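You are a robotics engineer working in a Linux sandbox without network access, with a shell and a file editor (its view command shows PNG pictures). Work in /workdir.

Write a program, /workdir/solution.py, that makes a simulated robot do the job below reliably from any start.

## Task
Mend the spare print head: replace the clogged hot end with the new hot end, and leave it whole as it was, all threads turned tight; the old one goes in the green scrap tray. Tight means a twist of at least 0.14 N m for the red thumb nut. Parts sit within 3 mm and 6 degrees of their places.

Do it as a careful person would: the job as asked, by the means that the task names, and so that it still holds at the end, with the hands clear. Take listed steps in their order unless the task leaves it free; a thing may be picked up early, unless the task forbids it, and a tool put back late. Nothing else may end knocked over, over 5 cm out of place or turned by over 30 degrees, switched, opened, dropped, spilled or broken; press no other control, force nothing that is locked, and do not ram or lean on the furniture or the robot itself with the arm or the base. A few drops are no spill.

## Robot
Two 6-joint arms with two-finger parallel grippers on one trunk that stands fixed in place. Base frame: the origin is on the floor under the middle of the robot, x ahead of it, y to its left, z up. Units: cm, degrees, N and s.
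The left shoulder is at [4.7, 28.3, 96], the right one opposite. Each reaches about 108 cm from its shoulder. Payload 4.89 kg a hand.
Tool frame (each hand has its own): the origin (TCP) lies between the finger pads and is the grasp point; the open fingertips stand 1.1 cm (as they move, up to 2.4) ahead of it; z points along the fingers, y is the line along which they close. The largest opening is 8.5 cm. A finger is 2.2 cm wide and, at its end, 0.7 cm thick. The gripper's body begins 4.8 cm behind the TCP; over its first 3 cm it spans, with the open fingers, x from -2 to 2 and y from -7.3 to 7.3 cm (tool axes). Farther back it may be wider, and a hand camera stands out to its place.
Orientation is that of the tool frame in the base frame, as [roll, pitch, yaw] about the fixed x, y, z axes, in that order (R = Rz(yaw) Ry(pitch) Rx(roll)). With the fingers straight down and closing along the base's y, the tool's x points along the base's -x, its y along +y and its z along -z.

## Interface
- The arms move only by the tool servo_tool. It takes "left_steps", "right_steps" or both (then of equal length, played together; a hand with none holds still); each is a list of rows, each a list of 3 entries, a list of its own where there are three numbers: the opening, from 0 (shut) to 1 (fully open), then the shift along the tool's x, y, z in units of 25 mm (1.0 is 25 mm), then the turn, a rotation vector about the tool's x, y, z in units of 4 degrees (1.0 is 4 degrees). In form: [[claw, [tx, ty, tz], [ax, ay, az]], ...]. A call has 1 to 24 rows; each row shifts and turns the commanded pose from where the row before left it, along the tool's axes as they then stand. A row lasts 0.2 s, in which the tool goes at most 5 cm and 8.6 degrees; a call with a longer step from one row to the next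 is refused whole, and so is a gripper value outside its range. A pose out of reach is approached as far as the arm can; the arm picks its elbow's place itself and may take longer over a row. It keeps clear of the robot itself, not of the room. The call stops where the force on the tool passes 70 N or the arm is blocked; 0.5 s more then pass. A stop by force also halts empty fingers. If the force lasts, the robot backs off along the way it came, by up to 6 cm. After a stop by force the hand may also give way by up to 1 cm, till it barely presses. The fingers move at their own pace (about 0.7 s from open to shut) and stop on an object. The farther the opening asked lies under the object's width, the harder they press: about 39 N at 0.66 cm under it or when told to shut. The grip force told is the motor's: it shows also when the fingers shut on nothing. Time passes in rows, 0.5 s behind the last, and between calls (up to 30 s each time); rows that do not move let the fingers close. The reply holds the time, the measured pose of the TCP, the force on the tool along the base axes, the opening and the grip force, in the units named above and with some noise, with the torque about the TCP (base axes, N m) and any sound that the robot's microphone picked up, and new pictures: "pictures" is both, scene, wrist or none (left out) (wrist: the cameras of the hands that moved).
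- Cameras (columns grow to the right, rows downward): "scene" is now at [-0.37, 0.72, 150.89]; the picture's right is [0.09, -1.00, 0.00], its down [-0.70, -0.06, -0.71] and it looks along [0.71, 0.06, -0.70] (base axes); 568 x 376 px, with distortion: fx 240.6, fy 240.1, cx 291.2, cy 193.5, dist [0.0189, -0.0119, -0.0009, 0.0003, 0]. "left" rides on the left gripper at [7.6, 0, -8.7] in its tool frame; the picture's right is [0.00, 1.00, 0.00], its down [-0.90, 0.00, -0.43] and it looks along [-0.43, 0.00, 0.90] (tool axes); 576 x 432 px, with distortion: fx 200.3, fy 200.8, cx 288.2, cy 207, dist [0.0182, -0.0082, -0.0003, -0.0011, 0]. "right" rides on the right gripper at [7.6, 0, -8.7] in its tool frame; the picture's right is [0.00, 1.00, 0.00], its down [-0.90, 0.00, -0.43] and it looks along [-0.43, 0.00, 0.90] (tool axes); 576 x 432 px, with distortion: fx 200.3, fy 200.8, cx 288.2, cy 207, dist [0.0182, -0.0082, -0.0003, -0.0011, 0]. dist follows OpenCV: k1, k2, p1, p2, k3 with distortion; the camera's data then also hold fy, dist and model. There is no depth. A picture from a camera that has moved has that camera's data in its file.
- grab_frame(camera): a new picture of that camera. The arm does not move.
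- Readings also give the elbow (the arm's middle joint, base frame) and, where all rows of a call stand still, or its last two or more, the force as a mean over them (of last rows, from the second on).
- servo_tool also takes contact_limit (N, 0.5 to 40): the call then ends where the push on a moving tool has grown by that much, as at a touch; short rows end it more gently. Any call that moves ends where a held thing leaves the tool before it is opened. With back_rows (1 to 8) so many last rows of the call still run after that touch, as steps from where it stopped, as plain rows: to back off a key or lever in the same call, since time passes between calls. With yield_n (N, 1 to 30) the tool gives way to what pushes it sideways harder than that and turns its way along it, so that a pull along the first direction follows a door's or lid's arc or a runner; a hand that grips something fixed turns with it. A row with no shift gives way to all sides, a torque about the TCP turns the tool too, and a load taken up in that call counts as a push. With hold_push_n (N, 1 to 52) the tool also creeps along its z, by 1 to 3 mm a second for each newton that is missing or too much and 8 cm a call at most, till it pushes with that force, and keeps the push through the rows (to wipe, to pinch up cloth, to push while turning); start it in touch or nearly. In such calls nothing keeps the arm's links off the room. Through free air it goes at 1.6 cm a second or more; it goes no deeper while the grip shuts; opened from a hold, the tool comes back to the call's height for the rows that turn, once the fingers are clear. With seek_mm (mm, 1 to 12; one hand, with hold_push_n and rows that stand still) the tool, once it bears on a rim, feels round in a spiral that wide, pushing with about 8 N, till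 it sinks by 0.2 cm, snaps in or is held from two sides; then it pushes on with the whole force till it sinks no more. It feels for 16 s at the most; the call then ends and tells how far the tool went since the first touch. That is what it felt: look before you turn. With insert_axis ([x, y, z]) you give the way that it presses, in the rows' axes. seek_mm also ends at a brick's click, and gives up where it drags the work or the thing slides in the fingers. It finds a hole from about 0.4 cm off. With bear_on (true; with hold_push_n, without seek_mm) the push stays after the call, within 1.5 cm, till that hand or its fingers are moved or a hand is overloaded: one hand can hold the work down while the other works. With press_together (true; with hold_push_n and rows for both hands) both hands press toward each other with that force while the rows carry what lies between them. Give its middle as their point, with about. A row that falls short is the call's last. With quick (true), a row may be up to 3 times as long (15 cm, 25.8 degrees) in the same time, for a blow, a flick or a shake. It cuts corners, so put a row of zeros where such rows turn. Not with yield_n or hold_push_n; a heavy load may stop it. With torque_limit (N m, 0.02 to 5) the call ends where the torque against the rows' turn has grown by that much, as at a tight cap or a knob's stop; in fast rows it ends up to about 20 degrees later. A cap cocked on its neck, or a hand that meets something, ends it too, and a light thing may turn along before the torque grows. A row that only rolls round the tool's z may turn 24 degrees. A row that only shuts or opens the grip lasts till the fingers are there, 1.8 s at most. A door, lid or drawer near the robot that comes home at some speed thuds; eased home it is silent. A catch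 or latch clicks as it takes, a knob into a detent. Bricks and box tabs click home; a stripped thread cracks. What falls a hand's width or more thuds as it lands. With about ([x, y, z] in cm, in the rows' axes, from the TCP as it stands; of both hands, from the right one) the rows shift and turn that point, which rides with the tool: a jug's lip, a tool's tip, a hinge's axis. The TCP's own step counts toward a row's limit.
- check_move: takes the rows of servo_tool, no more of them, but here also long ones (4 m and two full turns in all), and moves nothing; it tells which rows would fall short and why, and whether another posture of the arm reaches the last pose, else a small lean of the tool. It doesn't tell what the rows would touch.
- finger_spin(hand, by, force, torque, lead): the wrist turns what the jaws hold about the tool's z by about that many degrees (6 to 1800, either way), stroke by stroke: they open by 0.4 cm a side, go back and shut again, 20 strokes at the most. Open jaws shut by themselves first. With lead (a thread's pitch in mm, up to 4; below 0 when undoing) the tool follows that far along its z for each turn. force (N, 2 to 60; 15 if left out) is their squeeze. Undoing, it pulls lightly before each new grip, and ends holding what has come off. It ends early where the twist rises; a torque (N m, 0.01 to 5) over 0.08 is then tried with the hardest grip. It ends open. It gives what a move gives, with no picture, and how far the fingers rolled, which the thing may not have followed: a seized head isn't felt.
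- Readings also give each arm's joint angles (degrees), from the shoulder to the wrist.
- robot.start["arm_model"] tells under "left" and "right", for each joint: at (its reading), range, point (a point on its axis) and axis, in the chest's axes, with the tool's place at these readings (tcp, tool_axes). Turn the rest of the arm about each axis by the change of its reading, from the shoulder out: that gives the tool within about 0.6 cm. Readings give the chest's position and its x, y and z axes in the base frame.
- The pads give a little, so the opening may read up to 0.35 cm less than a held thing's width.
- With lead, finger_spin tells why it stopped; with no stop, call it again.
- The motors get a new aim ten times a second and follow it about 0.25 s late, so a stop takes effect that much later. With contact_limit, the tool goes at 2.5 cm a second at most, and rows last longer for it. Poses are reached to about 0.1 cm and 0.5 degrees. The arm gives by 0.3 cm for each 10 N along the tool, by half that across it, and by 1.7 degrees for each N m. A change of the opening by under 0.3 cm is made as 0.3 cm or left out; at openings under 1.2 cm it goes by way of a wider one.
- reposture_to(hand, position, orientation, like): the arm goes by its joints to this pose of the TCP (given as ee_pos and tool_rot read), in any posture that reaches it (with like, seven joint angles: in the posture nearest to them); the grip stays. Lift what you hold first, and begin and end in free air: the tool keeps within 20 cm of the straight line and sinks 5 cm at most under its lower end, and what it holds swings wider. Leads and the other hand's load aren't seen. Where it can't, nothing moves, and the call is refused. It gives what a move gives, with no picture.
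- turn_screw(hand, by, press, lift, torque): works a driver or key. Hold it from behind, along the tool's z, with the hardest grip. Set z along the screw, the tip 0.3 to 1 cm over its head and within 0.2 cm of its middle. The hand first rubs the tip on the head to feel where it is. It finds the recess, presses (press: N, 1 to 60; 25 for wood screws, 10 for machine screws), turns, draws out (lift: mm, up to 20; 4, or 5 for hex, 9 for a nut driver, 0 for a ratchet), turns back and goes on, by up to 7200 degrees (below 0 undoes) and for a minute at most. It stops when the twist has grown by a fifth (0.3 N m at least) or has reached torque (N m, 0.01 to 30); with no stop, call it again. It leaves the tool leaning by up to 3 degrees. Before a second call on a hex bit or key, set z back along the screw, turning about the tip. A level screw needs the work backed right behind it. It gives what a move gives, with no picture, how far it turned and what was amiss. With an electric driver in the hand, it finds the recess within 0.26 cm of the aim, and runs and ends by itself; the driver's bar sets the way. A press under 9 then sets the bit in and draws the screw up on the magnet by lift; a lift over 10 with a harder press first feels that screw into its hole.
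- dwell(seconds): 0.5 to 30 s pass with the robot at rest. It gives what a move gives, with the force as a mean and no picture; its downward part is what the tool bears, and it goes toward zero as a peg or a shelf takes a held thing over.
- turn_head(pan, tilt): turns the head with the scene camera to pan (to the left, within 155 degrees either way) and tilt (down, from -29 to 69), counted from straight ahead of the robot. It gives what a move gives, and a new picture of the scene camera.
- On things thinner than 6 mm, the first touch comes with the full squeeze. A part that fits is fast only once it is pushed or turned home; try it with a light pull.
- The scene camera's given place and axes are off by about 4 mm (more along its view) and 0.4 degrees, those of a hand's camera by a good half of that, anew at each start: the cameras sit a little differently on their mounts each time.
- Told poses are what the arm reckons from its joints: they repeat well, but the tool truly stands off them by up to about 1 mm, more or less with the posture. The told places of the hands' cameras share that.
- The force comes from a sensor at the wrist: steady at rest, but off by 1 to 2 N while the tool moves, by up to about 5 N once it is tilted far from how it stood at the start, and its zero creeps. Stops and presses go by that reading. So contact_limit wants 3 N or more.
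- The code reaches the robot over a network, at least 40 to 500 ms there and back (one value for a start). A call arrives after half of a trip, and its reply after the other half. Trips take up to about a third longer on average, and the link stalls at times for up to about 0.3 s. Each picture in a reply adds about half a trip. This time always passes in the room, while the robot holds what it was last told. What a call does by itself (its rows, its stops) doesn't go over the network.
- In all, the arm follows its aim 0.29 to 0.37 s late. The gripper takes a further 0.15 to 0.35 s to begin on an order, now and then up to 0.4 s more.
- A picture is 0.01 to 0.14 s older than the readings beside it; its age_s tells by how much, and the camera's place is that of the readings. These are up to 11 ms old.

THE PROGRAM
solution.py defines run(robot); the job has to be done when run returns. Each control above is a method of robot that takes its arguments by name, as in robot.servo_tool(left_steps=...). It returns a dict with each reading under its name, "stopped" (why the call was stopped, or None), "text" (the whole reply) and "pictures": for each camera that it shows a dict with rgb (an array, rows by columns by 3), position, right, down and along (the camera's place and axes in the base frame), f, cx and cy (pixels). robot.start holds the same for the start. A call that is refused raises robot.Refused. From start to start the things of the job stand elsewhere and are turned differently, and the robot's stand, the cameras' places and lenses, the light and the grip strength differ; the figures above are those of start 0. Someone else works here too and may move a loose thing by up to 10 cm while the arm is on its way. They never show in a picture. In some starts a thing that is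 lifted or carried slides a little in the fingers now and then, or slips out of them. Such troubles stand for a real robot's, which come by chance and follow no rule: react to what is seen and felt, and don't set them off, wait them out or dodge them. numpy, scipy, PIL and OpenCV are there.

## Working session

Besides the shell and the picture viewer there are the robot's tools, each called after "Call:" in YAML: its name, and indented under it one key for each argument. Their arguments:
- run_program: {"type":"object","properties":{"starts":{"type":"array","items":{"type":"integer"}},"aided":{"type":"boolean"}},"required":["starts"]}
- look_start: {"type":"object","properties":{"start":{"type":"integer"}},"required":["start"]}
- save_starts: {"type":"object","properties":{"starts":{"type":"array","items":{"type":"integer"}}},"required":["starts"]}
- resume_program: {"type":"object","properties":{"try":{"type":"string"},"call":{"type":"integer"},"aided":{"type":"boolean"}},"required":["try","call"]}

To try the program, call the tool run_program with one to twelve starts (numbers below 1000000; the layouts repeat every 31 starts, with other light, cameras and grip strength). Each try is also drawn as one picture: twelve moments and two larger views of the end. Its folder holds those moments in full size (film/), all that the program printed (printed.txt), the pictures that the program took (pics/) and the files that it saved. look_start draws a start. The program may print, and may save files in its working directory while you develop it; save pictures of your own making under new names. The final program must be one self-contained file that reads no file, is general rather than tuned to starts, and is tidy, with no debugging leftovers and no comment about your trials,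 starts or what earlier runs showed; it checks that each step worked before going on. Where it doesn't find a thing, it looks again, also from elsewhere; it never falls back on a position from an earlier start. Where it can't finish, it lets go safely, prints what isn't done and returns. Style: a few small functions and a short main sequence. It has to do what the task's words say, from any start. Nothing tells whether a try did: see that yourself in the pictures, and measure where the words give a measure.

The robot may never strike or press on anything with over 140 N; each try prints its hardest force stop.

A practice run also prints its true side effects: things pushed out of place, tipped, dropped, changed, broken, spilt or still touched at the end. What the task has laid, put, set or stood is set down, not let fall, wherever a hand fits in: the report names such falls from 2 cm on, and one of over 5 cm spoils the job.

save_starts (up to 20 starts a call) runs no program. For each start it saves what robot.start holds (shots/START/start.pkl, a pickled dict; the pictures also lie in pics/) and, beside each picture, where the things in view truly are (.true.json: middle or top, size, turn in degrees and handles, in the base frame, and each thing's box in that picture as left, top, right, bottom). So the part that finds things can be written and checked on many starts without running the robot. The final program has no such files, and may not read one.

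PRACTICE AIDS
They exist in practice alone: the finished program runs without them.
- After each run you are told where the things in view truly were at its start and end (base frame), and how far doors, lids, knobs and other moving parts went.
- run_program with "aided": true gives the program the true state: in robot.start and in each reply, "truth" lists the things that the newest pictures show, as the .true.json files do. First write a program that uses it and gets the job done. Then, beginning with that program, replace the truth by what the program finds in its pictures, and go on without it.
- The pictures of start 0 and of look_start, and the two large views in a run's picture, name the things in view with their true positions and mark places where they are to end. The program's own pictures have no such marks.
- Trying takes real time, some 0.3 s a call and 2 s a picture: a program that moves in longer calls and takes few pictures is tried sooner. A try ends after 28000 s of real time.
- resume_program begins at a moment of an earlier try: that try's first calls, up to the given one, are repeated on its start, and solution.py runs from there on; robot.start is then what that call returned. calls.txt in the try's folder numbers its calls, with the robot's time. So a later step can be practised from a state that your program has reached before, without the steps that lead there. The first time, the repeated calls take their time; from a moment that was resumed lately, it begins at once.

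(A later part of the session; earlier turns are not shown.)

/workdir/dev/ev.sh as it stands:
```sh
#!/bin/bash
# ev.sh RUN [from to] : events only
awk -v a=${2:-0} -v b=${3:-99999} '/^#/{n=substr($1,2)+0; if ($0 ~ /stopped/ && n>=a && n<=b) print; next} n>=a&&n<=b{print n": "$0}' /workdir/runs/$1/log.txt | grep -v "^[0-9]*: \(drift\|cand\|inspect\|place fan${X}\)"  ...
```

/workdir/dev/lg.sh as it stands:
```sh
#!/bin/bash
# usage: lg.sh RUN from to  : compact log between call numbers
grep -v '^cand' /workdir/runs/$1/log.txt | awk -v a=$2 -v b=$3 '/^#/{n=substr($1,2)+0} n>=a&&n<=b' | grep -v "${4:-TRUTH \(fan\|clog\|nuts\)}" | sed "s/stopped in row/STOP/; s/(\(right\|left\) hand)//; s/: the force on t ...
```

```bash
cd /workdir && cat src/c_view.py src/d_parts.py
```

```text
# ---------------------------------------------------------------- pictures

WOOD = np.array([1.05, 1.01, 0.94])
SPOT = cv2.getStructuringElement(cv2.MORPH_ELLIPSE, (5, 5))


def ramp(value, zero, one):
    return np.clip((value - zero) / (one - zero), 0, 1)


def local_mean(image, sigma):
    return cv2.GaussianBlur(image, (0, 0), sigma)


def balanced(rgb):
    """The picture without the colour cast of its camera and light: pale things get the tint of pale wood."""
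    pixels = rgb[:len(rgb) // 2].reshape(-1, 3)
    pale = pixels[(pixels.min(1) > 0.6 * pixels.max(1)) & (pixels.max(1) > 50) & (pixels.max(1) < 250)]
    tints = np.vstack([pale / pale.mean(1, keepdims=True), [WOOD] * 1000])
    return np.float32(rgb * (WOOD / np.median(tints, 0)))


def channels(rgb):
    """Maps of what each pixel looks like, little affected by the light."""
    rgb = balanced(rgb)
    r, g, b = cv2.split(rgb / (rgb.sum(2, keepdims=True) + 12))
    grey, peak = rgb.mean(2), rgb.max(2)
    shade = peak / np.percentile(peak[:len(peak) // 2], 80)
    closed, opened = (cv2.morphologyEx(grey, way, SPOT) for way in (cv2.MORPH_CLOSE, cv2.MORPH_OPEN))
    return {
        'grey': grey,
        'brass': g - b,
        'blueness': rgb[..., 2] - rgb[..., :2].mean(2),
        'red': ramp(r - g, 0.11, 0.2) * ramp(g - b, 0.15, 0.09),
        'yellow': ramp(g - b, 0.07, 0.13) * ramp(r - g, -0.08, -0.02) * ramp(r - 2 * g + b, 0.0, -0.04),
        'green': ramp(g - np.maximum(r, b), 0.08, 0.16),
        'blue': ramp(b - r, 0.09, 0.19) * ramp(g - r, -0.01, 0.04),
        'brown': ramp(r - b, 0.05, 0.11) * ramp(abs(r - g - 0.08), 0.11, 0.06) * ramp(local_mean(shade, 1.5), 0.6, 0.45),
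        'dark': ramp(shade, 0.5, 0.3),
        'ribbed': ramp(cv2.morphologyEx((closed - opened) / (closed + 25), cv2.MORPH_OPEN, SPOT), 0.05, 0.18),
    }


class View:
    """A picture with its camera; mount corrects the camera's told place and axes."""

    def __init__(self, picture, mount=np.zeros(6), finger_gap=None):
        u, _, vt = np.linalg.svd(np.array([picture['right'], picture['down'], picture['along']]).T)
        self.told_axes, self.told_place = u @ vt, np.array(picture['position'], float)
        self.focal = np.array([picture['f'], picture.get('fy', picture['f'])])
        self.centre = np.array([picture['cx'], picture['cy']])
        self.dist = picture.get('dist', [0] * 5)
        self.mount = mount
        self.rgb = picture['rgb']
        self.maps = channels(self.rgb)
        rows, columns = np.indices(self.rgb.shape[:2])
        across, down = (columns - self.centre[0]) / self.focal[0], (rows - self.centre[1]) / self.focal[1]
        clear = np.ones(rows.shape, bool)
        if finger_gap is not None:
            clear = (down < 0.06) | ((abs(across) < finger_gap / 28) & (down < 0.55))
        self.maps['clear'] = clear.astype(np.float32)

    @property
    def place(self):
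        return self.told_place + self.told_axes @ self.mount[:3]

    def pixels(self, points):
        local = (np.asarray(points, float) - self.place) @ self.told_axes @ turned(self.mount[3:])
        depth = np.maximum(local[..., 2], 1e-3)
        x, y = np.clip(local[..., 0] / depth, -1.9, 1.9), np.clip(local[..., 1] / depth, -1.9, 1.9)
        k1, k2, p1, p2, k3 = self.dist
        r2 = x * x + y * y
        bulge = 1 + r2 * (k1 + r2 * (k2 + r2 * k3))
        bent = [x * bulge + 2 * p1 * x * y + p2 * (r2 + 2 * x * x), y * bulge + 2 * p2 * x * y + p1 * (r2 + 2 * y * y)]
        return np.stack(bent, -1) * self.focal + self.centre

    def sample(self, image, points):
        """An image's values at a grid of points in space; zero outside the picture."""
        return cv2.remap(image, self.pixels(points).astype(np.float32), None, cv2.INTER_LINEAR)

    def shows(self, points):
        return self.sample(self.maps['clear'], np.reshape(points, (1, -1, 3))).min() > 0.99

    def hide(self, corners):
        cv2.fillConvexPoly(self.maps['clear'], cv2.convexHull(np.int32(self.pixels(corners))), 0)


def grid(half, cell):
    """A level square of points about the origin."""
    steps = np.arange(-round(half / cell), round(half / cell) + 1) * cell
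    x, y = np.meshgrid(steps, steps)
    return np.stack([x, y, np.zeros_like(x)], -1)


def box(x0, x1, half_width):
    return lambda x, y: (x > x0) & (x < x1) & (abs(y) < half_width)


def disc(radius, centre=0.0):
    return lambda x, y: np.hypot(x - centre, y) < radius


def between(inner, outer):
    return lambda x, y: outer(x, y) & ~inner(x, y)


def covered(shape, pose, field):
    """Which points of a field a shape covers at this pose."""
    local = (field - pose[:3]) @ turned([0, 0, pose[3]])
    return shape(local[..., 0], local[..., 1])


def cuboid(xs, ys, zs):
    return np.array([[x, y, z] for x in xs for y in ys for z in zs], float)


def prism(radius, zs):
    return np.array([radius * unit(yaw) + UP * z for yaw in range(18, 360, 36) for z in zs])


def drawing(view, solids, field):
    """What a picture, laid on a level field, would show of some (paint, corners) solids."""
    image = np.zeros((3 * len(field), 3 * len(field), len(solids[0][0])), np.uint8)
    cell = (field[0, 1, 0] - field[0, 0, 0]) / 3
    for paint, corners in sorted(solids, key=lambda solid: -np.linalg.norm(solid[1].mean(0) - view.place)):
        rays = corners - view.place
        flat = view.place + rays * (field[0, 0, 2] - view.place[2]) / rays[:, 2:] - field[0, 0]
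        outline = cv2.convexHull(np.int32((flat[:, :2] / cell + 1) * 16))
        cv2.fillConvexPoly(image, outline, [255 * share for share in paint], shift=4)
    return cv2.resize(image, field.shape[:2], interpolation=cv2.INTER_AREA) / np.float32(255)


CELL = 0.04


def best_match(view, channel, pattern, near, reach, sharpen=lambda patch: patch):
    """How well a picture matches a square pattern on near's level, and where."""
    patch = view.sample(view.maps[channel], grid(reach + len(pattern) // 2 * CELL, CELL) + near)
    match = cv2.matchTemplate(sharpen(patch), sharpen(pattern), cv2.TM_CCOEFF_NORMED)
    offsets = grid(len(match) // 2 * CELL, CELL)
    peak = offsets[np.unravel_index(match.argmax(), match.shape)]
    weight = np.maximum(match - match.max() + 0.08, 0) * (np.linalg.norm(offsets - peak, axis=-1) < 0.2)
    point = near + (offsets * weight[..., None]).sum((0, 1)) / weight.sum()
    best_match.scores = (getattr(best_match, 'scores', []) + [round(float(match.max()), 2)])[-4:]  #DBG
    return match.max() if np.abs(peak).max() < reach - 0.1 else 0.0, point


def ring_finder(size, threshold, *looks):
    """Makes a function that finds the middle of a level ring close to a point.

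    Each of the ring's looks is (channel, inner radius, outer radius, value around it).
    """
    def find_ring(view, near, reach):
        radius = np.linalg.norm(grid(size, CELL), axis=-1)
        blur = 0.9 * np.linalg.norm(near - view.place) / view.focal[0] / CELL
        matches = []
        for channel, inner, outer, around in looks:
            pattern = np.float32(np.select([radius < inner, radius < outer], [0, 1], around))
            matches.append(best_match(view, channel, local_mean(pattern, blur), near, reach))
        score, point = max(matches, key=lambda match: match[0])
        return point if score > threshold and view.shows(point + grid(0.3, 0.3)) else None
    return find_ring


def fit_rings(finder, model, least):
    """Makes a function that corrects a part's pose from the rings at these points of it."""
    def refine(view, pose, reach):
        pairs = [(mark, finder(view, placed(pose, mark), reach)) for mark in model]
        pairs = [pair for pair in pairs if pair[1] is not None]
        while len(pairs) >= least:
            marks, seen = np.array(pairs).transpose(1, 0, 2)
            fit = pose.copy()
            if len(pairs) > 1:
                spread = [(points - points.mean(0)) @ [1, 1j, 0] for points in (placed(pose, marks), seen)]
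                fit[3] += np.degrees(np.angle(np.vdot(*spread)))
            fit[:3] += (seen - placed(fit, marks)).mean(0)
            errors = np.linalg.norm(seen - placed(fit, marks), axis=1)
            if errors.max() < (0.22 if len(pairs) != 3 else 0.14):
                return fit
            pairs.pop(errors.argmax())
        return None
    return refine


def fit_blue_block(view, pose, reach):
    """Correct the new hot end's place from the outline of its blue block."""
    corners = placed(pose, BLOCK)
    middle = corners.mean(0)
    pattern = drawing(view, [((1,), corners)], grid(2.32, CELL) + middle)
    score, point = best_match(view, 'blueness', local_mean(pattern, 1.3), middle, reach,
                              lambda image: local_mean(image, 0.8) - local_mean(image, 3.8))
    return np.r_[pose[:3] + point - middle, pose[3]] if score > 0.3 else None


def candidates(view, part, near, reach, cell, strictness=1.0):
    """Poses within reach of a point where the picture looks like the part, the likeliest first."""
    field = grid(reach + part.radius, cell) + near[:3]
    layers = [view.sample(view.maps[colour.split()[-1]] * view.maps['clear'], field + [0, 0, height])
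              for colour, height, _ in part.patches]
    yaws = np.arange(0, part.period, 5 if reach < 20 else 10)
    scores = []
    for yaw in yaws:
        score = 1.0
        for layer, (colour, _, shape) in zip(layers, part.patches):
            kernel = np.float32(covered(shape, [0, 0, 0, yaw], grid(part.radius, cell)))
            share = np.clip(cv2.filter2D(layer, -1, kernel / kernel.sum()), 0, 1)
            score = score * ((1 - share) ** 2 if colour.startswith('no ') else share)
        scores.append(score ** (1 / len(layers)))
    best, best_yaw = np.max(scores, 0), yaws[np.argmax(scores, 0)]
    best[np.linalg.norm(field - near[:3], axis=-1) > reach] = 0
    found = []
    while best.max() > part.threshold * strictness and len(found) < 4:
        index = np.unravel_index(best.argmax(), best.shape)
        yaw = near[3] + wrap(best_yaw[index] - near[3], part.period)
        found.append((best.max() - part.homing * gap(field[index], near), np.r_[field[index], yaw]))
        best[np.linalg.norm(field - field[index], axis=-1) < part.radius * 0.7] = 0
    log('cand', part.name, [(round(float(s), 2), np.round(p, 1).tolist()) for s, p in found[:3]])  #DBG
    return [pose for _, pose in sorted(found, key=lambda entry: -entry[0])]


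@dataclass
class Lie:
    """Where a loose part is and how it is turned, in all three axes."""
    origin: np.ndarray
    axes: np.ndarray

    @property
    def pose(self):
        return np.r_[self.origin, heading(self.axes[:, 0])]

    def points(self, local):
        return self.origin + np.asarray(local) @ self.axes.T


FACES = [turned(turn) for turn in ([0, 0, 0], [90, 0, 0], [180, 0, 0], [0, 90, 0])]


def patch_in_space(views, part, near):
    """The middle of the space that shows the part's main colour in all pictures."""
    space = np.vstack([grid(part.radius * 0.75, 0.25) + near[:3] + UP * z for z in np.arange(0, 8.5, 0.25)])
    hull = np.prod([view.sample(view.maps[part.colours[0]] * view.maps['clear'], space) for view in views], 0)
    return (space * hull[..., None]).sum((0, 1)) / hull.sum() if hull.sum() > 15 else None


def fit_lie(views, part, near):
    """Fit a part's solids to its colours in pictures from several sides; None if they do not match."""
    spot = patch_in_space(views[1:], part, near)
    if spot is None:
        return None
    anchor = np.average([corners.mean(0) for _, corners in part.solids], 0,
                        [paint[0] * np.ptp(corners, axis=0).prod() for paint, corners in part.solids])
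    field = grid(part.radius, part.radius / 26) + spot
    clear = np.array([view.sample(view.maps['clear'], field)[..., None] for view in views])
    seen = clear * [np.dstack([view.sample(view.maps[colour], field) for colour in part.colours]) for view in views]
    trust = [0.35 if colour == 'ribbed' else 1.0 for colour in part.colours]

    def lie_of(values):
        axes = turned(25 * values[3:])
        return Lie(spot + values[:3] - axes @ anchor, axes)

    def drawn(values):
        lie = lie_of(values)
        solids = [(paint, lie.points(corners)) for paint, corners in part.solids]
        return clear * [np.atleast_3d(drawing(view, solids, field)) for view in views]

    def misfit(values):
        sunk = max(near[2] - lie_of(values).points(part.corners)[:, 2].min(), 0)
        return np.r_[local_mean(np.vstack((drawn(values) - seen) * trust), 1.0).ravel(), 10 * sunk]

    def settle(values, steps):
        for step in steps:
            slopes = np.array([misfit(values + nudge) - misfit(values - nudge) for nudge in step * np.eye(6)]) / (2 * step)
            values = values - np.linalg.solve(slopes @ slopes.T + np.eye(6), slopes @ misfit(values))
        return values

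    def cost(values):
        return np.sum(misfit(values) ** 2)

    fits = []
    for face in FACES:
        turns = Rotation.from_matrix([turned([0, 0, yaw]) @ face for yaw in range(0, 360, 24)]).as_rotvec(degrees=True)
        rough = [settle(values, (0.4, 0.3)) for values in sorted(np.insert(turns / 25, [0] * 3, 0, 1), key=cost)[:6]]
        fits += [settle(values, (0.3, 0.2, 0.2, 0.15, 0.1, 0.1)) for values in sorted(rough, key=cost)[:2]]
    best = min(fits, key=cost)
    image = drawn(best)
    close = np.array([cv2.dilate(layers.max(2), np.ones((7, 7)))[..., None] for layers in image])
    overlap = (np.minimum(image, seen) * close).sum((0, 1, 2)) / ((np.maximum(image, seen) * close).sum((0, 1, 2)) + 1)
    fit_lie.last = field, image, lie_of(best), overlap, np.array([cost(fit) for fit in fits]).reshape(-1, 2).min(1)  #DBG
    log('fit', part.name, overlap, lie_of(best).points(part.corners.mean(0)), 'up', lie_of(best).axes[:, 2], fit_lie.last[-1])  #DBG
    lie = lie_of(best)
    hover = lie.points(part.corners)[:, 2].min() - near[2]
    lie.origin[2] -= hover if hover < 0.35 else 0
    if part.two_sided and lie.axes[2, 2] < 0:
        lie = Lie(lie.points(UP * part.height), lie.axes * [1, -1, -1])
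    return lie if overlap.min() > 0.45 else None


def bare_bench(view, head, field):
    """Which points of a level field the picture shows, and which of them are bare bench."""
    rgb = view.sample(local_mean(np.float32(view.rgb), 1.0), field)
    seen = view.sample(view.maps['clear'], field) > 0.99
    around = seen & covered(between(box(-9.5, 6.2, 6.2), box(-13.5, 10.2, 10.2)), head, field)
    tint = rgb / (rgb.sum(2, keepdims=True) + 12)
    light = np.log(rgb.sum(2) + 12)
    tone = light + 7 * (tint[..., 0] - tint[..., 2])     # the wood is lighter and warmer than the floor
    usual = np.percentile(tone[around], 65)
    coloured = np.abs(tint - np.median(tint[around & (abs(tone - usual) < 0.1)], 0)).max(2) > 0.05
    steps = cv2.morphologyEx(np.dstack([tone / 0.15, light / 0.19]), cv2.MORPH_GRADIENT, np.ones((3, 3)))
    plain = seen & ~coloured & (steps.max(2) < 1) & (tone > usual - 0.45)
    count, labels = cv2.connectedComponents(cv2.erode(np.uint8(plain), np.ones((2, 2))), connectivity=4)
    votes = np.bincount(labels[around & (labels > 0) & (tone > usual - 0.15)], minlength=count)
    return seen, np.isin(labels, np.flatnonzero(votes > 0.1 * votes.sum()))



# ---------------------------------------------------------------- the parts
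# The head's frame lies midway between its studs, with x toward the nozzle.

@dataclass
class Part:
    name: str
    patches: list           # (colour, height, shape); 'no ...' where a colour must be absent
    threshold: float        # least score of those patches
    radius: float           # they lie within this square
    period: float = 5.0     # they look the same after this turn
    refine: object = None   # corrects a rough pose from a close picture
    homing: float = 0.0     # how much a candidate loses for each cm from its last place


@dataclass
class LoosePart(Part):
    colours: tuple = ()
    solids: list = None     # (its share of each colour, corners)
    two_sided: bool = False     # it is the same upside down
    holds: list = None      # (point, axis, width) by which it can be picked up however it lies
    rolling_holds: list = None  # those about which it can be rolled upright
    alike: float = 360.0    # it looks the same after this turn about its own axis,
    spins: tuple = (0,)     # and after these it can be gripped in the same way
    grip_yaws: tuple = (0,)     # of the hand that puts it on the head
    tips: float = 0.0       # height of the fingertips over its foot in that grip
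    width: float = 0.0      # between the fingers
    opening: float = OPEN   # clears it and its neighbours on the head
    room: object = None     # the bench that it covers, with the fingers round it
    entry: float = 0.0      # how far over its seat it meets the studs or the cradle's rim

    @property
    def corners(self):
        return np.vstack([corners for _, corners in self.solids])

    @property
    def height(self):
        return self.corners[:, 2].max()


SCREWS = cuboid((3.5, -6.8), (3.6, -3.6), (1.8,))
CRADLE = cuboid((-1.65, 1.65), (-1.65, 1.65), (1.6, 2.15))
MOTOR = cuboid((-8.3, -4.1), (-2.1, 2.1), (1.7, 5.0))
HEAD_SOLIDS = [cuboid((-8.5, 5.2), (-5.2, 5.2), (0, 1.7)), CRADLE, MOTOR,
               prism(0.3, (0, 6.0)) + [0, 3.6, 0], prism(0.3, (0, 6.0)) - [0, 3.6, 0]]
HEAT_SINK = cuboid((-1.3, 1.3), (-1.2, 1.2), (0, 2.2))
BLOCK = cuboid((1.73, 2.79), (-0.96, 0.96), (0.39, 1.81))
COLLAR = cuboid((-2.5, -1.3), (-0.6, 0.6), (0.5, 1.7))
X, Y, Z = np.eye(3)
ACROSS_NUT = [((0, 0, 1.4), unit(yaw), 2.2) for yaw in range(0, 180, 30)]

find_screw = ring_finder(0.72, 0.87, ('grey', 0.16, 0.47, 0))
find_hole = ring_finder(0.6, 0.55, ('grey', 0.3, 9.0, 1))
find_bore = ring_finder(0.64, 0.55, ('brass', 0.2, 0.43, 0), ('grey', 0.25, 0.43, 0.5))
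follow_head = fit_rings(find_screw, SCREWS, 2)

HEAD = Part('print head', [
    ('dark', 1.6, box(2.6, 5.0, 5.0)),
    ('dark', 1.6, between(box(-9, -2.5, 2.5), box(-8.3, -2.6, 5.0))),
    ('no dark', 1.6, between(box(-8.7, 5.4, 5.4), box(-9.7, 6.4, 6.4))),
    ('no dark', 5.0, box(-7.9, -4.5, 1.7))],
    0.65, 12.0, 360, fit_rings(find_screw, SCREWS, 3))
WHOLE_HEAD = replace(HEAD, patches=HEAD.patches + [('yellow', 3.4, box(-2.1, 2.1, 4.7))], threshold=0.45)
TRAY = Part('scrap tray', [
    ('green', 1.5, box(-6, 6, 5)),
    ('no green', 1.5, between(box(-6.5, 6.5, 5.5), box(-8, 8, 7)))],
    0.75, 10.6, 180)
SHROUD = LoosePart(
    'fan shroud', [('yellow', 2.5, disc(5.0)), ('no yellow', 2.5, between(disc(6.0), disc(7.0)))], 0.4, 7.5,
    refine=fit_rings(find_hole, [np.array([0, 3.6, 3.0])], 1), homing=0.01, colours=('yellow',),
    solids=[((1,), cuboid((-2.1, 2.1), (2.7, 4.7), (0, 3))), ((1,), cuboid((-2.1, 2.1), (-2.7, -4.7), (0, 3))),
            ((1,), cuboid((-2.1, 2.1), (-2.7, 2.7), (2.6, 3))), ((0,), cuboid((-2, 2), (-2, 2), (3, 4)))],
    holds=[((0, 0, 2.9), X, 4.2), ((0, 3.7, 1.4), X, 4.2), ((0, -3.7, 1.4), X, 4.2),
           ((0.8, 0, 3.3), Z, 1.4), ((-0.8, 0, 3.3), Z, 1.4), ((0, 3.5, 1.5), Z, 3.0), ((0, -3.5, 1.5), Z, 3.0)],
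    rolling_holds=[((x, y, 0.7), Y, 2.0) for x in (1, -1) for y in (3.7, -3.7)],
    alike=180.0, grip_yaws=(90, 270), tips=2.96, width=4.0, opening=5.2, room=box(-3.6, 3.6, 4.7), entry=4.4)
NUT = LoosePart(
    'thumb nut', [('red', 1.5, disc(1.1)), ('no red', 1.5, between(disc(2.0), disc(2.8)))], 0.6, 3.0,
    refine=fit_rings(find_bore, [np.array([0, 0, 2.2])], 1), homing=0.02, colours=('red',),
    solids=[((1,), prism(1.15, (0.6, 2.2))), ((1,), prism(0.7, (0, 0.6))),
            ((0,), prism(0.43, (2.2,))), ((0,), prism(0.43, (0,)))],
    holds=ACROSS_NUT + [((0, 0, 1.1), Z, 2.2)], rolling_holds=ACROSS_NUT,
    alike=1.0, spins=(0, 36, -36, 72, -72, 108, -108, 144, -144, 180),
    grip_yaws=(90, 270), tips=0.4, width=2.17, opening=3.0, room=box(-2.6, 2.6, 1.4), entry=0.8)
NEW_END = LoosePart(
    'new hot end', [('blue', 1.5, disc(0.75)), ('no blue', 1.5, between(disc(1.7), disc(2.6)))], 0.65, 5.2,
    refine=fit_blue_block, homing=0.01, colours=('blue', 'ribbed'),
    solids=[((1, 0), BLOCK), ((0, 1), HEAT_SINK)], two_sided=True,
    holds=[((x, 0, 1.1), axis, 2.4) for x in (0, 1.6, -1.6) for axis in (Y, Z)],
    rolling_holds=[((0.6, 0, 1.1), X, 6.2)],
    tips=0.55, width=2.42, opening=3.2, room=box(-3.7, 3.7, 2.7), entry=0.25)
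OLD_END = replace(
    NEW_END, name='clogged hot end', threshold=0.6, refine=None, homing=0.02, colours=('brown', 'ribbed'),
    patches=[('brown', 1.5, disc(1.2)), ('no brown', 1.5, between(disc(3.8), disc(5.0)))],
    solids=[((1, 0), BLOCK), ((1, 1), HEAT_SINK), ((1, 0), COLLAR)], rolling_holds=[])


@dataclass(eq=False)
class Item:
    """A part that is moved: its seat in the head's frame, and its pose when it is off the head."""
    part: LoosePart
    seat: tuple
    place: object = None
    turn: float = 0.0       # while it is held: the hand's yaw less its own,
    pitch: float = 0.0      # the hand's pitch that keeps it level,
    held: Lie = None        # and how it lies in the tool's frame
    failed: tuple = ()      # the holds that were tried in vain since it was last moved
```

```bash
cd /workdir && dev/ev.sh 038_start30 150 | grep -v " T \|TRUTH nuts" | head -90; cat runs/038_start30/printed.txt | head -40
```

```text
#183 t392.8 l n17 cl3.5} [85.43, -3.29, 83.07] [179.9, 6.1, 136.8] j6 -22.4 w 2.12 F [0.1, 0.2, 1.2] Mz 0.02 STOP
183: lower True 0.138
185: STEP take_off fan shroud
#203 t430.6 l n9 [79.02, 1.88, 92.65] [179.8, 0.0, 137.9] j6 -22.5 w 0.0 F [0.3, 0.0, 0.2] Mz 0.03 STOP
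203: TROUBLE the fan shroud slipped out of the fingers
203: STEP take_off fan shroud
211: fit fan shroud [0.82] [82.58 -0.58 81.83] up [ 0.08 0.09 -0.99] [ 869.19 1441.68 165.93 591.2 ]
219: hold 84.764 7 [84.9 2.17 83.44] 124.474 -22.0 2.0
224: rolling place [100.02 2.58 79.99] -85.205 87.813
227: lower False 0.508
227: TROUBLE the fan shroud found nothing to stand on
227: STEP take_off fan shroud
#228 t478.1 l n4 [95.81, 5.27, 85.07] [-172.6, -57.5, -89.4] j6 106.0 w 1.61 F [0.7, -0.4, -0.7] Mz 0.0 STOP
228: TROUBLE the left arm was stopped: STOP
228: STEP take_off fan shroud
237: TROUBLE there is no free place for the fan shroud
237: STEP take_off fan shroud
245: TROUBLE there is no free place for the fan shroud
245: STEP take_off fan shroud
253: TROUBLE there is no free place for the fan shroud
253: STEP take_off fan shroud
261: TROUBLE there is no free place for the fan shroud
261: STEP take_off fan shroud
269: TROUBLE there is no free place for the fan shroud
269: STEP withdraw ()
277: TROUBLE there is no free place for the fan shroud
277: STEP withdraw ()
285: TROUBLE there is no free place for the fan shroud
285: STEP withdraw ()
#296 t585.1 l n17 cl3.5} [76.3, -1.17, 86.26] [-176.7, 15.2, -42.3] j6 162.7 w 1.61 F [-1.1, -0.5, 0.4] Mz 0.0 STOP
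296: lower True 0.209
take off: the fan shroud slipped out of the fingers
take off: the fan shroud found nothing to stand on
take off: the left arm was stopped: stopped in row 3 (left hand): the arm was blocked (forearm on something outside); the commanded pose is now the measured one
take off: there is no free place for the fan shroud
take off: there is no free place for the fan shroud
take off: there is no free place for the fan shroud
take off: there is no free place for the fan shroud
take off: there is no free place for the fan shroud
withdraw: there is no free place for the fan shroud
withdraw: there is no free place for the fan shroud
Not done: take off fan shroud
Not done: scrap clogged hot end
Not done: put on new hot end
Not done: put on fan shroud
Not done: put on thumb nut
Not done: put on thumb nut
calls 300 time 594.7 cpu 20
```

```bash
cd /workdir && W=220 dev/ev.sh 038_start30 200 300 | head -50; dev/lg.sh 038_start30 222 230 | cut -c1-220
```

```text
200: T fan shroud ((85.9, 9.4, 83.6), -38.0, 0)
201: T fan shroud ((85.9, 9.4, 84.6), -38.0, 0)
202: T fan shroud ((85.8, 9.4, 89.4), -38.0, 0)
#203 t430.6 l n9 [79.02, 1.88, 92.65] [179.8, 0.0, 137.9] j6 -22.5 w 0.0 F [0.3, 0.0, 0.2] Mz 0.03 STOP
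203: T fan shroud ((83.0, -1.3, 82.2), -51.0, 175)
203: TRUTH nuts [((85.9, -3.8, 81.1), -75.0, 0), ((72.6, 7.3, 81.1), -79.0, 0)]
203: TROUBLE the fan shroud slipped out of the fingers
203: STEP take_off fan shroud
204: T fan shroud ((82.7, -1.0, 82.2), -53.0, 175)
206: T fan shroud ((82.5, -0.8, 82.2), -55.0, 175)
208: T fan shroud ((82.2, -0.5, 82.2), -58.0, 175)
210: T fan shroud ((81.9, -0.2, 82.2), -60.0, 174)
211: fit fan shroud [0.82] [82.58 -0.58 81.83] up [ 0.08 0.09 -0.99] [ 869.19 1441.68 165.93 591.2 ]
212: T fan shroud ((81.6, 0.1, 82.2), -63.0, 174)
213: T fan shroud ((81.6, 0.2, 82.2), -64.0, 174)
214: T fan shroud ((81.4, 0.4, 82.2), -65.0, 174)
215: T fan shroud ((81.4, 0.4, 82.2), -66.0, 174)
216: T fan shroud ((81.2, 0.6, 82.2), -68.0, 174)
217: T fan shroud ((81.2, 0.7, 82.2), -68.0, 174)
218: T fan shroud ((81.1, 0.9, 82.2), -70.0, 174)
219: hold 84.764 7 [84.9 2.17 83.44] 124.474 -22.0 2.0
220: T fan shroud ((80.9, 1.2, 82.2), -72.0, 174)
221: T fan shroud ((80.9, 1.5, 82.2), -73.0, 175)
222: T fan shroud ((81.5, 0.7, 82.6), -55.0, 179)
223: T fan shroud ((81.5, 0.7, 83.5), -55.0, 179)
224: T fan shroud ((81.5, 0.7, 89.9), -55.0, 179)
224: rolling place [100.02 2.58 79.99] -85.205 87.813
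225: T fan shroud ((99.9, 2.6, 91.4), 74.0, 99)
226: T fan shroud ((99.9, 2.7, 85.2), 73.0, 99)
227: T fan shroud ((99.9, 2.4, 84.7), 68.0, 99)
227: lower False 0.508
227: TROUBLE the fan shroud found nothing to stand on
227: STEP take_off fan shroud
#228 t478.1 l n4 [95.81, 5.27, 85.07] [-172.6, -57.5, -89.4] j6 106.0 w 1.61 F [0.7, -0.4, -0.7] Mz 0.0 STOP
228: T fan shroud ((99.8, 2.5, 84.5), 74.0, 99)
228: T dryer heat dial ((95.9, 28.8, 84.2), None, None)
228: TROUBLE the left arm was stopped: STOP
228: STEP take_off fan shroud
229: T fan shroud ((99.8, 2.5, 91.3), 74.0, 99)
230: T fan shroud ((87.4, 13.4, 102.5), 127.0, 165)
231: T dryer start button ((101.0, 24.7, 84.5), None, None)
232: T fan shroud ((88.5, 8.9, 102.8), 46.0, 166)
234: T fan shroud ((81.2, 6.9, 102.2), -72.0, 166)
236: T fan shroud ((82.0, 11.8, 102.5), -153.0, 164)
237: TROUBLE there is no free place for the fan shroud
237: STEP take_off fan shroud
238: T fan shroud ((82.0, 11.8, 102.6), -153.0, 164)
240: T fan shroud ((81.2, 6.8, 102.3), -72.0, 167)
242: T fan shroud ((88.4, 8.9, 102.8), 46.0, 166)
244: T fan shroud ((87.4, 13.4, 102.2), 127.0, 169)
#222 t459.4 l n1  [84.38, 2.91, 85.99] [180.0, 22.1, 124.6] j6 -39.6 w 1.61 F [0.9, -0.8, 1.4] Mz 0.03  aim [0.   0.   0.05]
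#223 t462.1 l n9 cl5.0} [84.37, 2.92, 86.95] [180.0, 22.0, 124.6] j6 -39.5 w 1.61 F [1.1, -0.7, -0.7] Mz 0.0  aim [ 0.01 -0.01  0.09]
#224 t463.7 l n4  [84.36, 2.94, 93.33] [-179.9, 22.0, 124.6] j6 -39.5 w 1.61 F [0.7, -0.4, -0.7] Mz 0.0  aim [ 0.02 -0.02  0.01]
rolling place [100.02   2.58  79.99] -85.205 87.813
#225 t468.6 l n20  [95.96, 5.44, 92.01] [-172.7, -57.6, -89.1] j6 106.2 w 1.61 F [0.2, 0.1, -0.1] Mz 0.05  aim [ 0.01  0.   -0.03]
#226 t472.4 l n15 cl3.5} [95.91, 5.46, 85.78] [-172.4, -57.5, -89.5] j6 106.0 w 1.61 F [0.8, 0.2, -0.2] Mz -0.02  aim [ 0.05 -0.02 -0.1 ]
#227 t476.9 l n18 cl3.5} [95.95, 5.23, 85.19] [-170.4, -57.5, -91.3] j6 106.0 w 1.61 F [1.6, -0.3, -0.6] Mz -0.08  aim [ 0.01  0.21 -1.51]
lower False 0.508
TROUBLE the fan shroud found nothing to stand on
STEP take_off fan shroud
#228 t478.1 l n4  [95.81, 5.27, 85.07] [-172.6, -57.5, -89.4] j6 106.0 w 1.61 F [0.7, -0.4, -0.7] Mz 0.0 STOP 3 : the arm was blocked (forearm on something outside); the commanded pose is now the meas
   TRUTH dryer heat dial ((95.9, 28.7, 84.2), None, None) -> ((95.9, 28.8, 84.2), None, None)
TROUBLE the left arm was stopped: STOP 3 : the arm was blocked (forearm on something outside); the commanded pose is now the measured one
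STEP take_off fan shroud
#229 t479.7 l n4  [95.83, 5.27, 91.92] [-172.7, -57.5, -89.3] j6 106.1 w 1.61 F [0.8, -0.5, -1.0] Mz -0.01  aim [-0.02  0.    0.07]
#230 t482.4 l n9  [84.06, 11.94, 105.97] [179.8, 0.0, -53.1] j6 138.7 w 1.61 F [-0.2, -0.4, -0.7] Mz 0.02  aim [ 0.06 -0.05  0.02]
```

```bash
cd /workdir && ls runs/038_start30 runs/038_start30/film; ls runs/038_start30/pics | head -5
```

```text
runs/038_start30:
calls.txt
film
film.png
log.txt
pics
printed.txt
solution.py

runs/038_start30/film:
00_0s.png
01_26s.png
02_50s.png
03_83s.png
04_107s.png
05_141s.png
06_187s.png
07_237s.png
08_298s.png
09_396s.png
10_494s.png
11_595s.png
000_left.json
000_left.png
000_right.json
000_right.png
000_scene.json
```

```bash
cd /workdir && python - <<'E'
from PIL import Image
import glob
fs=sorted(glob.glob('runs/038_start30/film/*.png'))
ims=[Image.open(f) for f in fs[-3:]]
print([i.size for i in ims])
w,h=ims[0].size
m=Image.new('RGB',(w*2,h*2))
for k,i in enumerate(ims): m.paste(i,((k%2)*w,(k//2)*h))
m.paste(Image.open('runs/038_start30/pics/000_scene.png'),(w,h))
m.save('/tmp/m.png')
E
```

```text
[(640, 400), (640, 400), (640, 400)]
```

View /tmp/m.png

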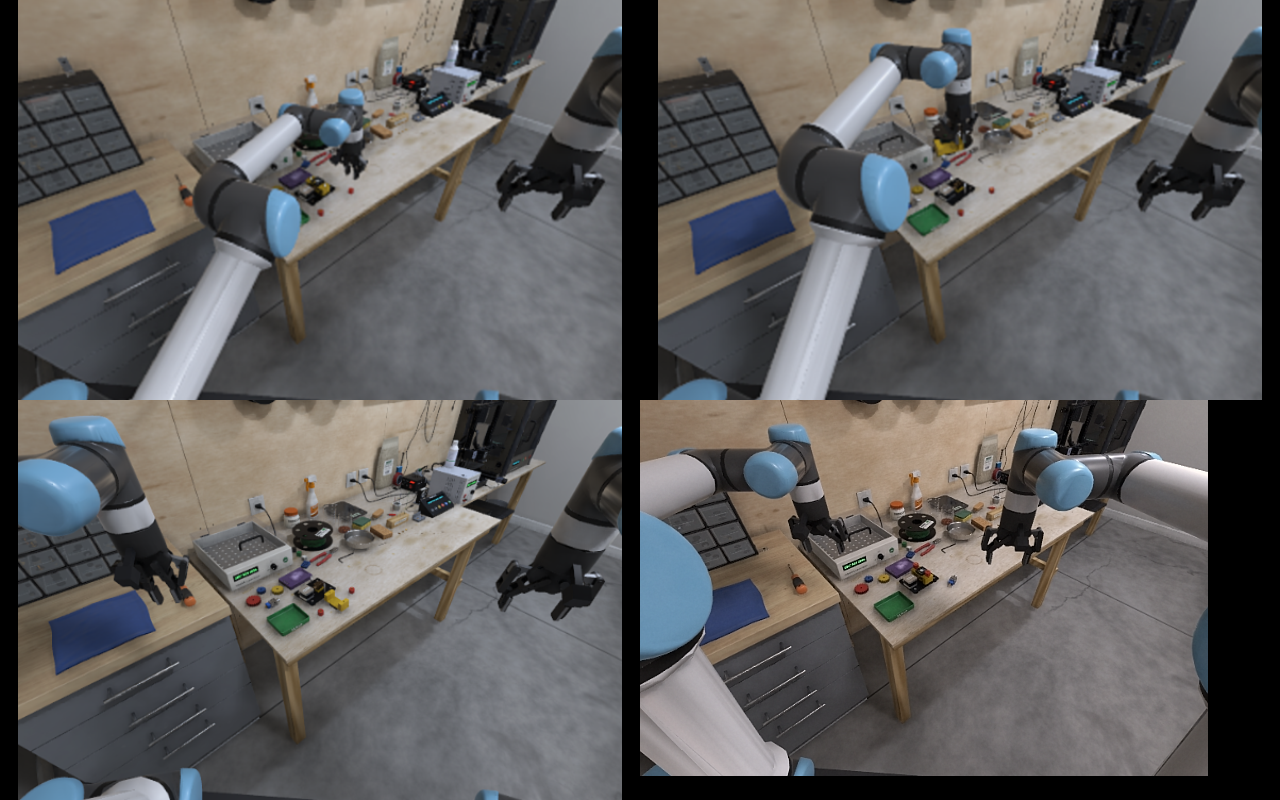

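```bash
cd /workdir && cat dev/exp_drop.py dev/mkexp.sh dev/ed.py build.sh dev/wrap.py; for r in runs/03[78]_start*; do echo -n "$r "; grep -m1 "TRUTH spare print head" $r/log.txt | cut -c1-70 | tr '\n' ' '; grep -m1 "^#14 \|^#15 " $r/log.txt | cut -c1-14; done
```

```text
def run(robot):
    import os
    seed = SEED if SEED is not None else int.from_bytes(os.urandom(2), 'big'); rng = np.random.default_rng(seed); print('seed', seed)
    robot.start['pictures'] = {s: robot.grab_frame(camera=s)['pictures'][s] for s in ('left', 'right')}
    work = Work(robot)
    work.head = np.array([75.51, -5.37, 80, 298.85]); work.main.mount = np.array([0.06, 0.32, 0.03, -0.14, 0.03, 0.01])
    work.tray = np.array([61.5, 11.3, 80, -45.0])
    for it, p in zip(work.items, [(84.63, -0.6, 80, 137.9), (62.73, -1.23, 80, 97.9), (82.07, -17.7, 80, 217.96), (61.56, 11.25, 80, -45), (87.13, -9.69, 80, 175)]):
        it.place = np.array(p, float)
    arm = work.main
    for k, mode in PLAN:
        item = work.items[k]
        if not attempt(work, fetch, item, tries=2):
            print('FAILED first fetch', item.part.name); return
        try:
            bench = free_bench(work, item) if mode == 'roll' else None
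            g = serving_grip(work, item)
            if mode == 'roll' and k == 4:
                lie = Lie(item.place[:3], turned([0, 0, item.place[3]])); p = lie.points([0.6, 0, 0.5]); y = arm.handier(p, item.place[3] + 90)
                come_down(work, p - UP * finger_lift(6.2), y, 7.6, ROLL_FROM); arm.fingers(0); take(work, item, lie, p, 90, ROLL_FROM)
            else:
                grasp(work, item, g, 0.6)
            rise(work)
            if mode == 'roll':
                roll_over(work, rolling_place(work, *bench))
            else:
                spot = placed(work.head, [rng.uniform(-6, 6), rng.uniform(-7, 7), 0])
                pose = np.r_[spot, arm.azimuth(spot) + rng.choice([-70, 70])]
                carry(work, pose, rng.uniform(1, 62))
                item.place, arm.load = arm.load_pose, None
                arm.fingers(OPEN); robot.dwell(seconds=1) if False else None
                arm.go(arm.aim + UP * 2, pose[3])
        except Trouble as t:
            print('throw trouble', t)
        n = robot.n; log('THROWN', item.part.name, mode)
        ok = attempt(work, fetch, item, tries=3)
        print(item.part.name, mode, ok, 'calls', n, robot.n, 'truth', robot.T.get(item.part.name), 'place', item.place)
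        if not ok: return
#!/bin/bash
# mkexp.sh EXPFILE 'python assignments'
cd /workdir; (cat src/[a-f]_*.py; echo "$2"; cat $1; cat dev/wrap.py) > solution.py; python -m py_compile solution.py
def sub(f,a,b):
    f='/workdir/src/'+f if '/' not in f else f
    s=open(f).read(); assert s.count(a)==1,(f,s.count(a),a); open(f,'w').write(s.replace(a,b))
def span(f,a,b,new):
    f='/workdir/src/'+f
    s=open(f).read(); i=s.index(a); j=s.index(b,i+1) if b else len(s); open(f,'w').write(s[:i]+new+s[j:])
A,B,C,D,E,F='a_head.py','b_arm.py','c_view.py','d_parts.py','e_job.py','f_steps.py'
#!/bin/bash
cd /workdir
if [ "$1" = final ]; then cat src/[a-f]_*.py | grep -v '#DBG$' > solution.py; else cat src/[a-f]_*.py dev/wrap.py > solution.py; fi
python -m py_compile solution.py && wc -l solution.py


# ================= development wrapper =================
import pickle, time, traceback
np.set_printoptions(precision=2, suppress=True, linewidth=220)
_LOG = []
def log(*a):
    _LOG.append(' '.join(str(np.round(x, 3)) if isinstance(x, (float, np.floating)) else str(x) for x in a))
class Proxy:
    def __init__(s, robot):
        s.r = robot; s.start = robot.start; s.n = 0; s.T = {}; s.Refused = robot.Refused; s.t = 0; s.pics = []; s.last = None
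        s.truth(robot.start)
    def note(s, *a):
        k = max(i for i, l in enumerate(_LOG[-12:], max(len(_LOG) - 12, 0)) if l.startswith('#'))
        _LOG[k] += ' '.join(map(str, a))
    def truth(s, r):
        seen = []
        if bool(r.get('truth')) != s.T.get('has'): s.T['has'] = bool(r.get('truth')); log('   TRUTH given', s.T['has'], str(r.get('truth'))[:80])
        for t in r.get('truth') or []:
            if 'centre' not in t: continue
            v = (tuple(t['centre']), t.get('yaw'), t.get('tilt'))
            if t['name'] == 'red thumb nut': seen.append(v); continue
            if t['name'] in s.T and s.T[t['name']] != v: log('   TRUTH', t['name'], s.T[t['name']], '->', v)
            elif t['name'] not in s.T and t['name'] in ('spare print head', 'new hot end', 'green scrap tray'): log('   TRUTH', t['name'], v)
            s.T[t['name']] = v
        if seen and any(v not in s.T.get('nuts', []) for v in seen): log('   TRUTH nuts', seen); s.T['nuts'] = seen
    def __getattr__(s, name):
        def call(**kw):
            r = getattr(s.r, name)(**kw); s.n += 1
            if name == 'grab_frame':
                log('#%d pic %s' % (s.n, kw['camera']))
            else:
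                side = 'left' if 'left_steps' in kw else 'right'
                rows = kw.get(side + '_steps', [])
                o = {k: v for k, v in kw.items() if 'steps' not in k}
                text = r['text']; extra = [l for l in text.split('\n') if any(w in l.lower() for w in ('sound', 'hear', 'short', 'reach', 'felt', 'seek', 'sank'))]
                s.t = r['time']; s.last = np.array(r[side + '_ee_pos'])
                log('#%d t%.1f %s n%d' % (s.n, r['time'], side[0], len(rows)), o or '', r[side + '_ee_pos'], r[side + '_tool_rot'], 'j6', r[side + '_joint angles'][-1], 'w', r[side + '_width'], 'F', r[side + '_force'], 'Mz', r[side + '_moment'][2], r['stopped'] or '', extra or '')
            s.truth(r)
            return r
        return call
_run = run
def run(robot):
    p = Proxy(robot); t0 = time.process_time()
    try:
        _run(p)
    except Exception:
        print(traceback.format_exc()[-1500:]); log(traceback.format_exc())
    finally:
        open('log.txt', 'w').write('\n'.join(_LOG) + '\n')
        print('calls', p.n, 'time', p.t, 'cpu', round(time.process_time() - t0))
runs/037_start13    TRUTH spare print head ((74.1, -0.4, 83.0), -13.0, 0) #14 t29.8 r n1
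runs/037_start14    TRUTH spare print head ((77.6, -8.5, 83.0), -98.0, 0) #14 t23.1 r n7
runs/037_start15    TRUTH spare print head ((70.0, 1.1, 83.0), -18.0, 0) #14 t25.9 r n1
runs/037_start17    TRUTH spare print head ((75.7, 0.9, 83.0), -45.0, 0) #14 t25.2 r n2
runs/037_start18    TRUTH spare print head ((83.5, -9.0, 83.0), -44.0, 0) #14 t27.2 r n1
runs/037_start19    TRUTH spare print head ((78.1, -4.2, 83.0), -59.0, 0) #14 t25.8 r n2
runs/037_start20    TRUTH spare print head ((83.1, -4.1, 83.0), -50.0, 0) #14 t30.5 r n6
runs/037_start22    TRUTH spare print head ((79.4, -1.7, 83.0), -61.0, 0) #14 t24.0 r n2
runs/037_start37    TRUTH spare print head ((79.1, -8.0, 83.0), -16.0, 0) #14 t27.9 r n1
runs/037_start41    TRUTH spare print head ((81.9, -2.2, 83.0), -49.0, 0) #14 t25.5 r n5
runs/037_start43    TRUTH spare print head ((82.1, -5.5, 83.0), -27.0, 0) #14 t29.5 r n1
runs/037_start9    TRUTH spare print head ((82.6, 3.7, 83.0), -50.0, 0) #14 t25.8 l n2
runs/038_start12    TRUTH spare print head ((82.1, -5.6, 83.0), -27.0, 0) #14 t29.9 r n1
runs/038_start16    TRUTH spare print head ((76.3, 3.4, 83.0), -38.0, 0) #14 t25.7 l n1
runs/038_start2    TRUTH spare print head ((81.2, 6.0, 83.0), -43.0, 0) #14 t23.8 l n2
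runs/038_start21    TRUTH spare print head ((81.1, -19.3, 83.0), -7.0, 0) #14 t27.6 r n3
runs/038_start24    TRUTH spare print head ((76.5, -0.8, 83.0), -23.0, 0) #14 t26.5 r n1
runs/038_start25    TRUTH spare print head ((82.5, -10.3, 83.0), -57.0, 0) #14 t27.6 r n2
runs/038_start26    TRUTH spare print head ((69.3, -2.0, 83.0), -43.0, 0) #14 t25.4 r n1
runs/038_start27    TRUTH spare print head ((81.5, 14.3, 83.0), -27.0, 0) #14 t26.9 l n3
runs/038_start28    TRUTH spare print head ((73.2, -2.8, 83.0), -42.0, 0) #14 t27.6 r n1
runs/038_start29    TRUTH spare print head ((86.7, -9.3, 83.0), -20.0, 0) #14 t26.3 r n3
runs/038_start30    TRUTH spare print head ((84.3, 10.6, 83.0), -43.0, 0) #14 t26.1 l n2
runs/038_start4    TRUTH spare print head ((81.5, 10.6, 83.0), 20.0, 0) #14 t28.6 l n5
```

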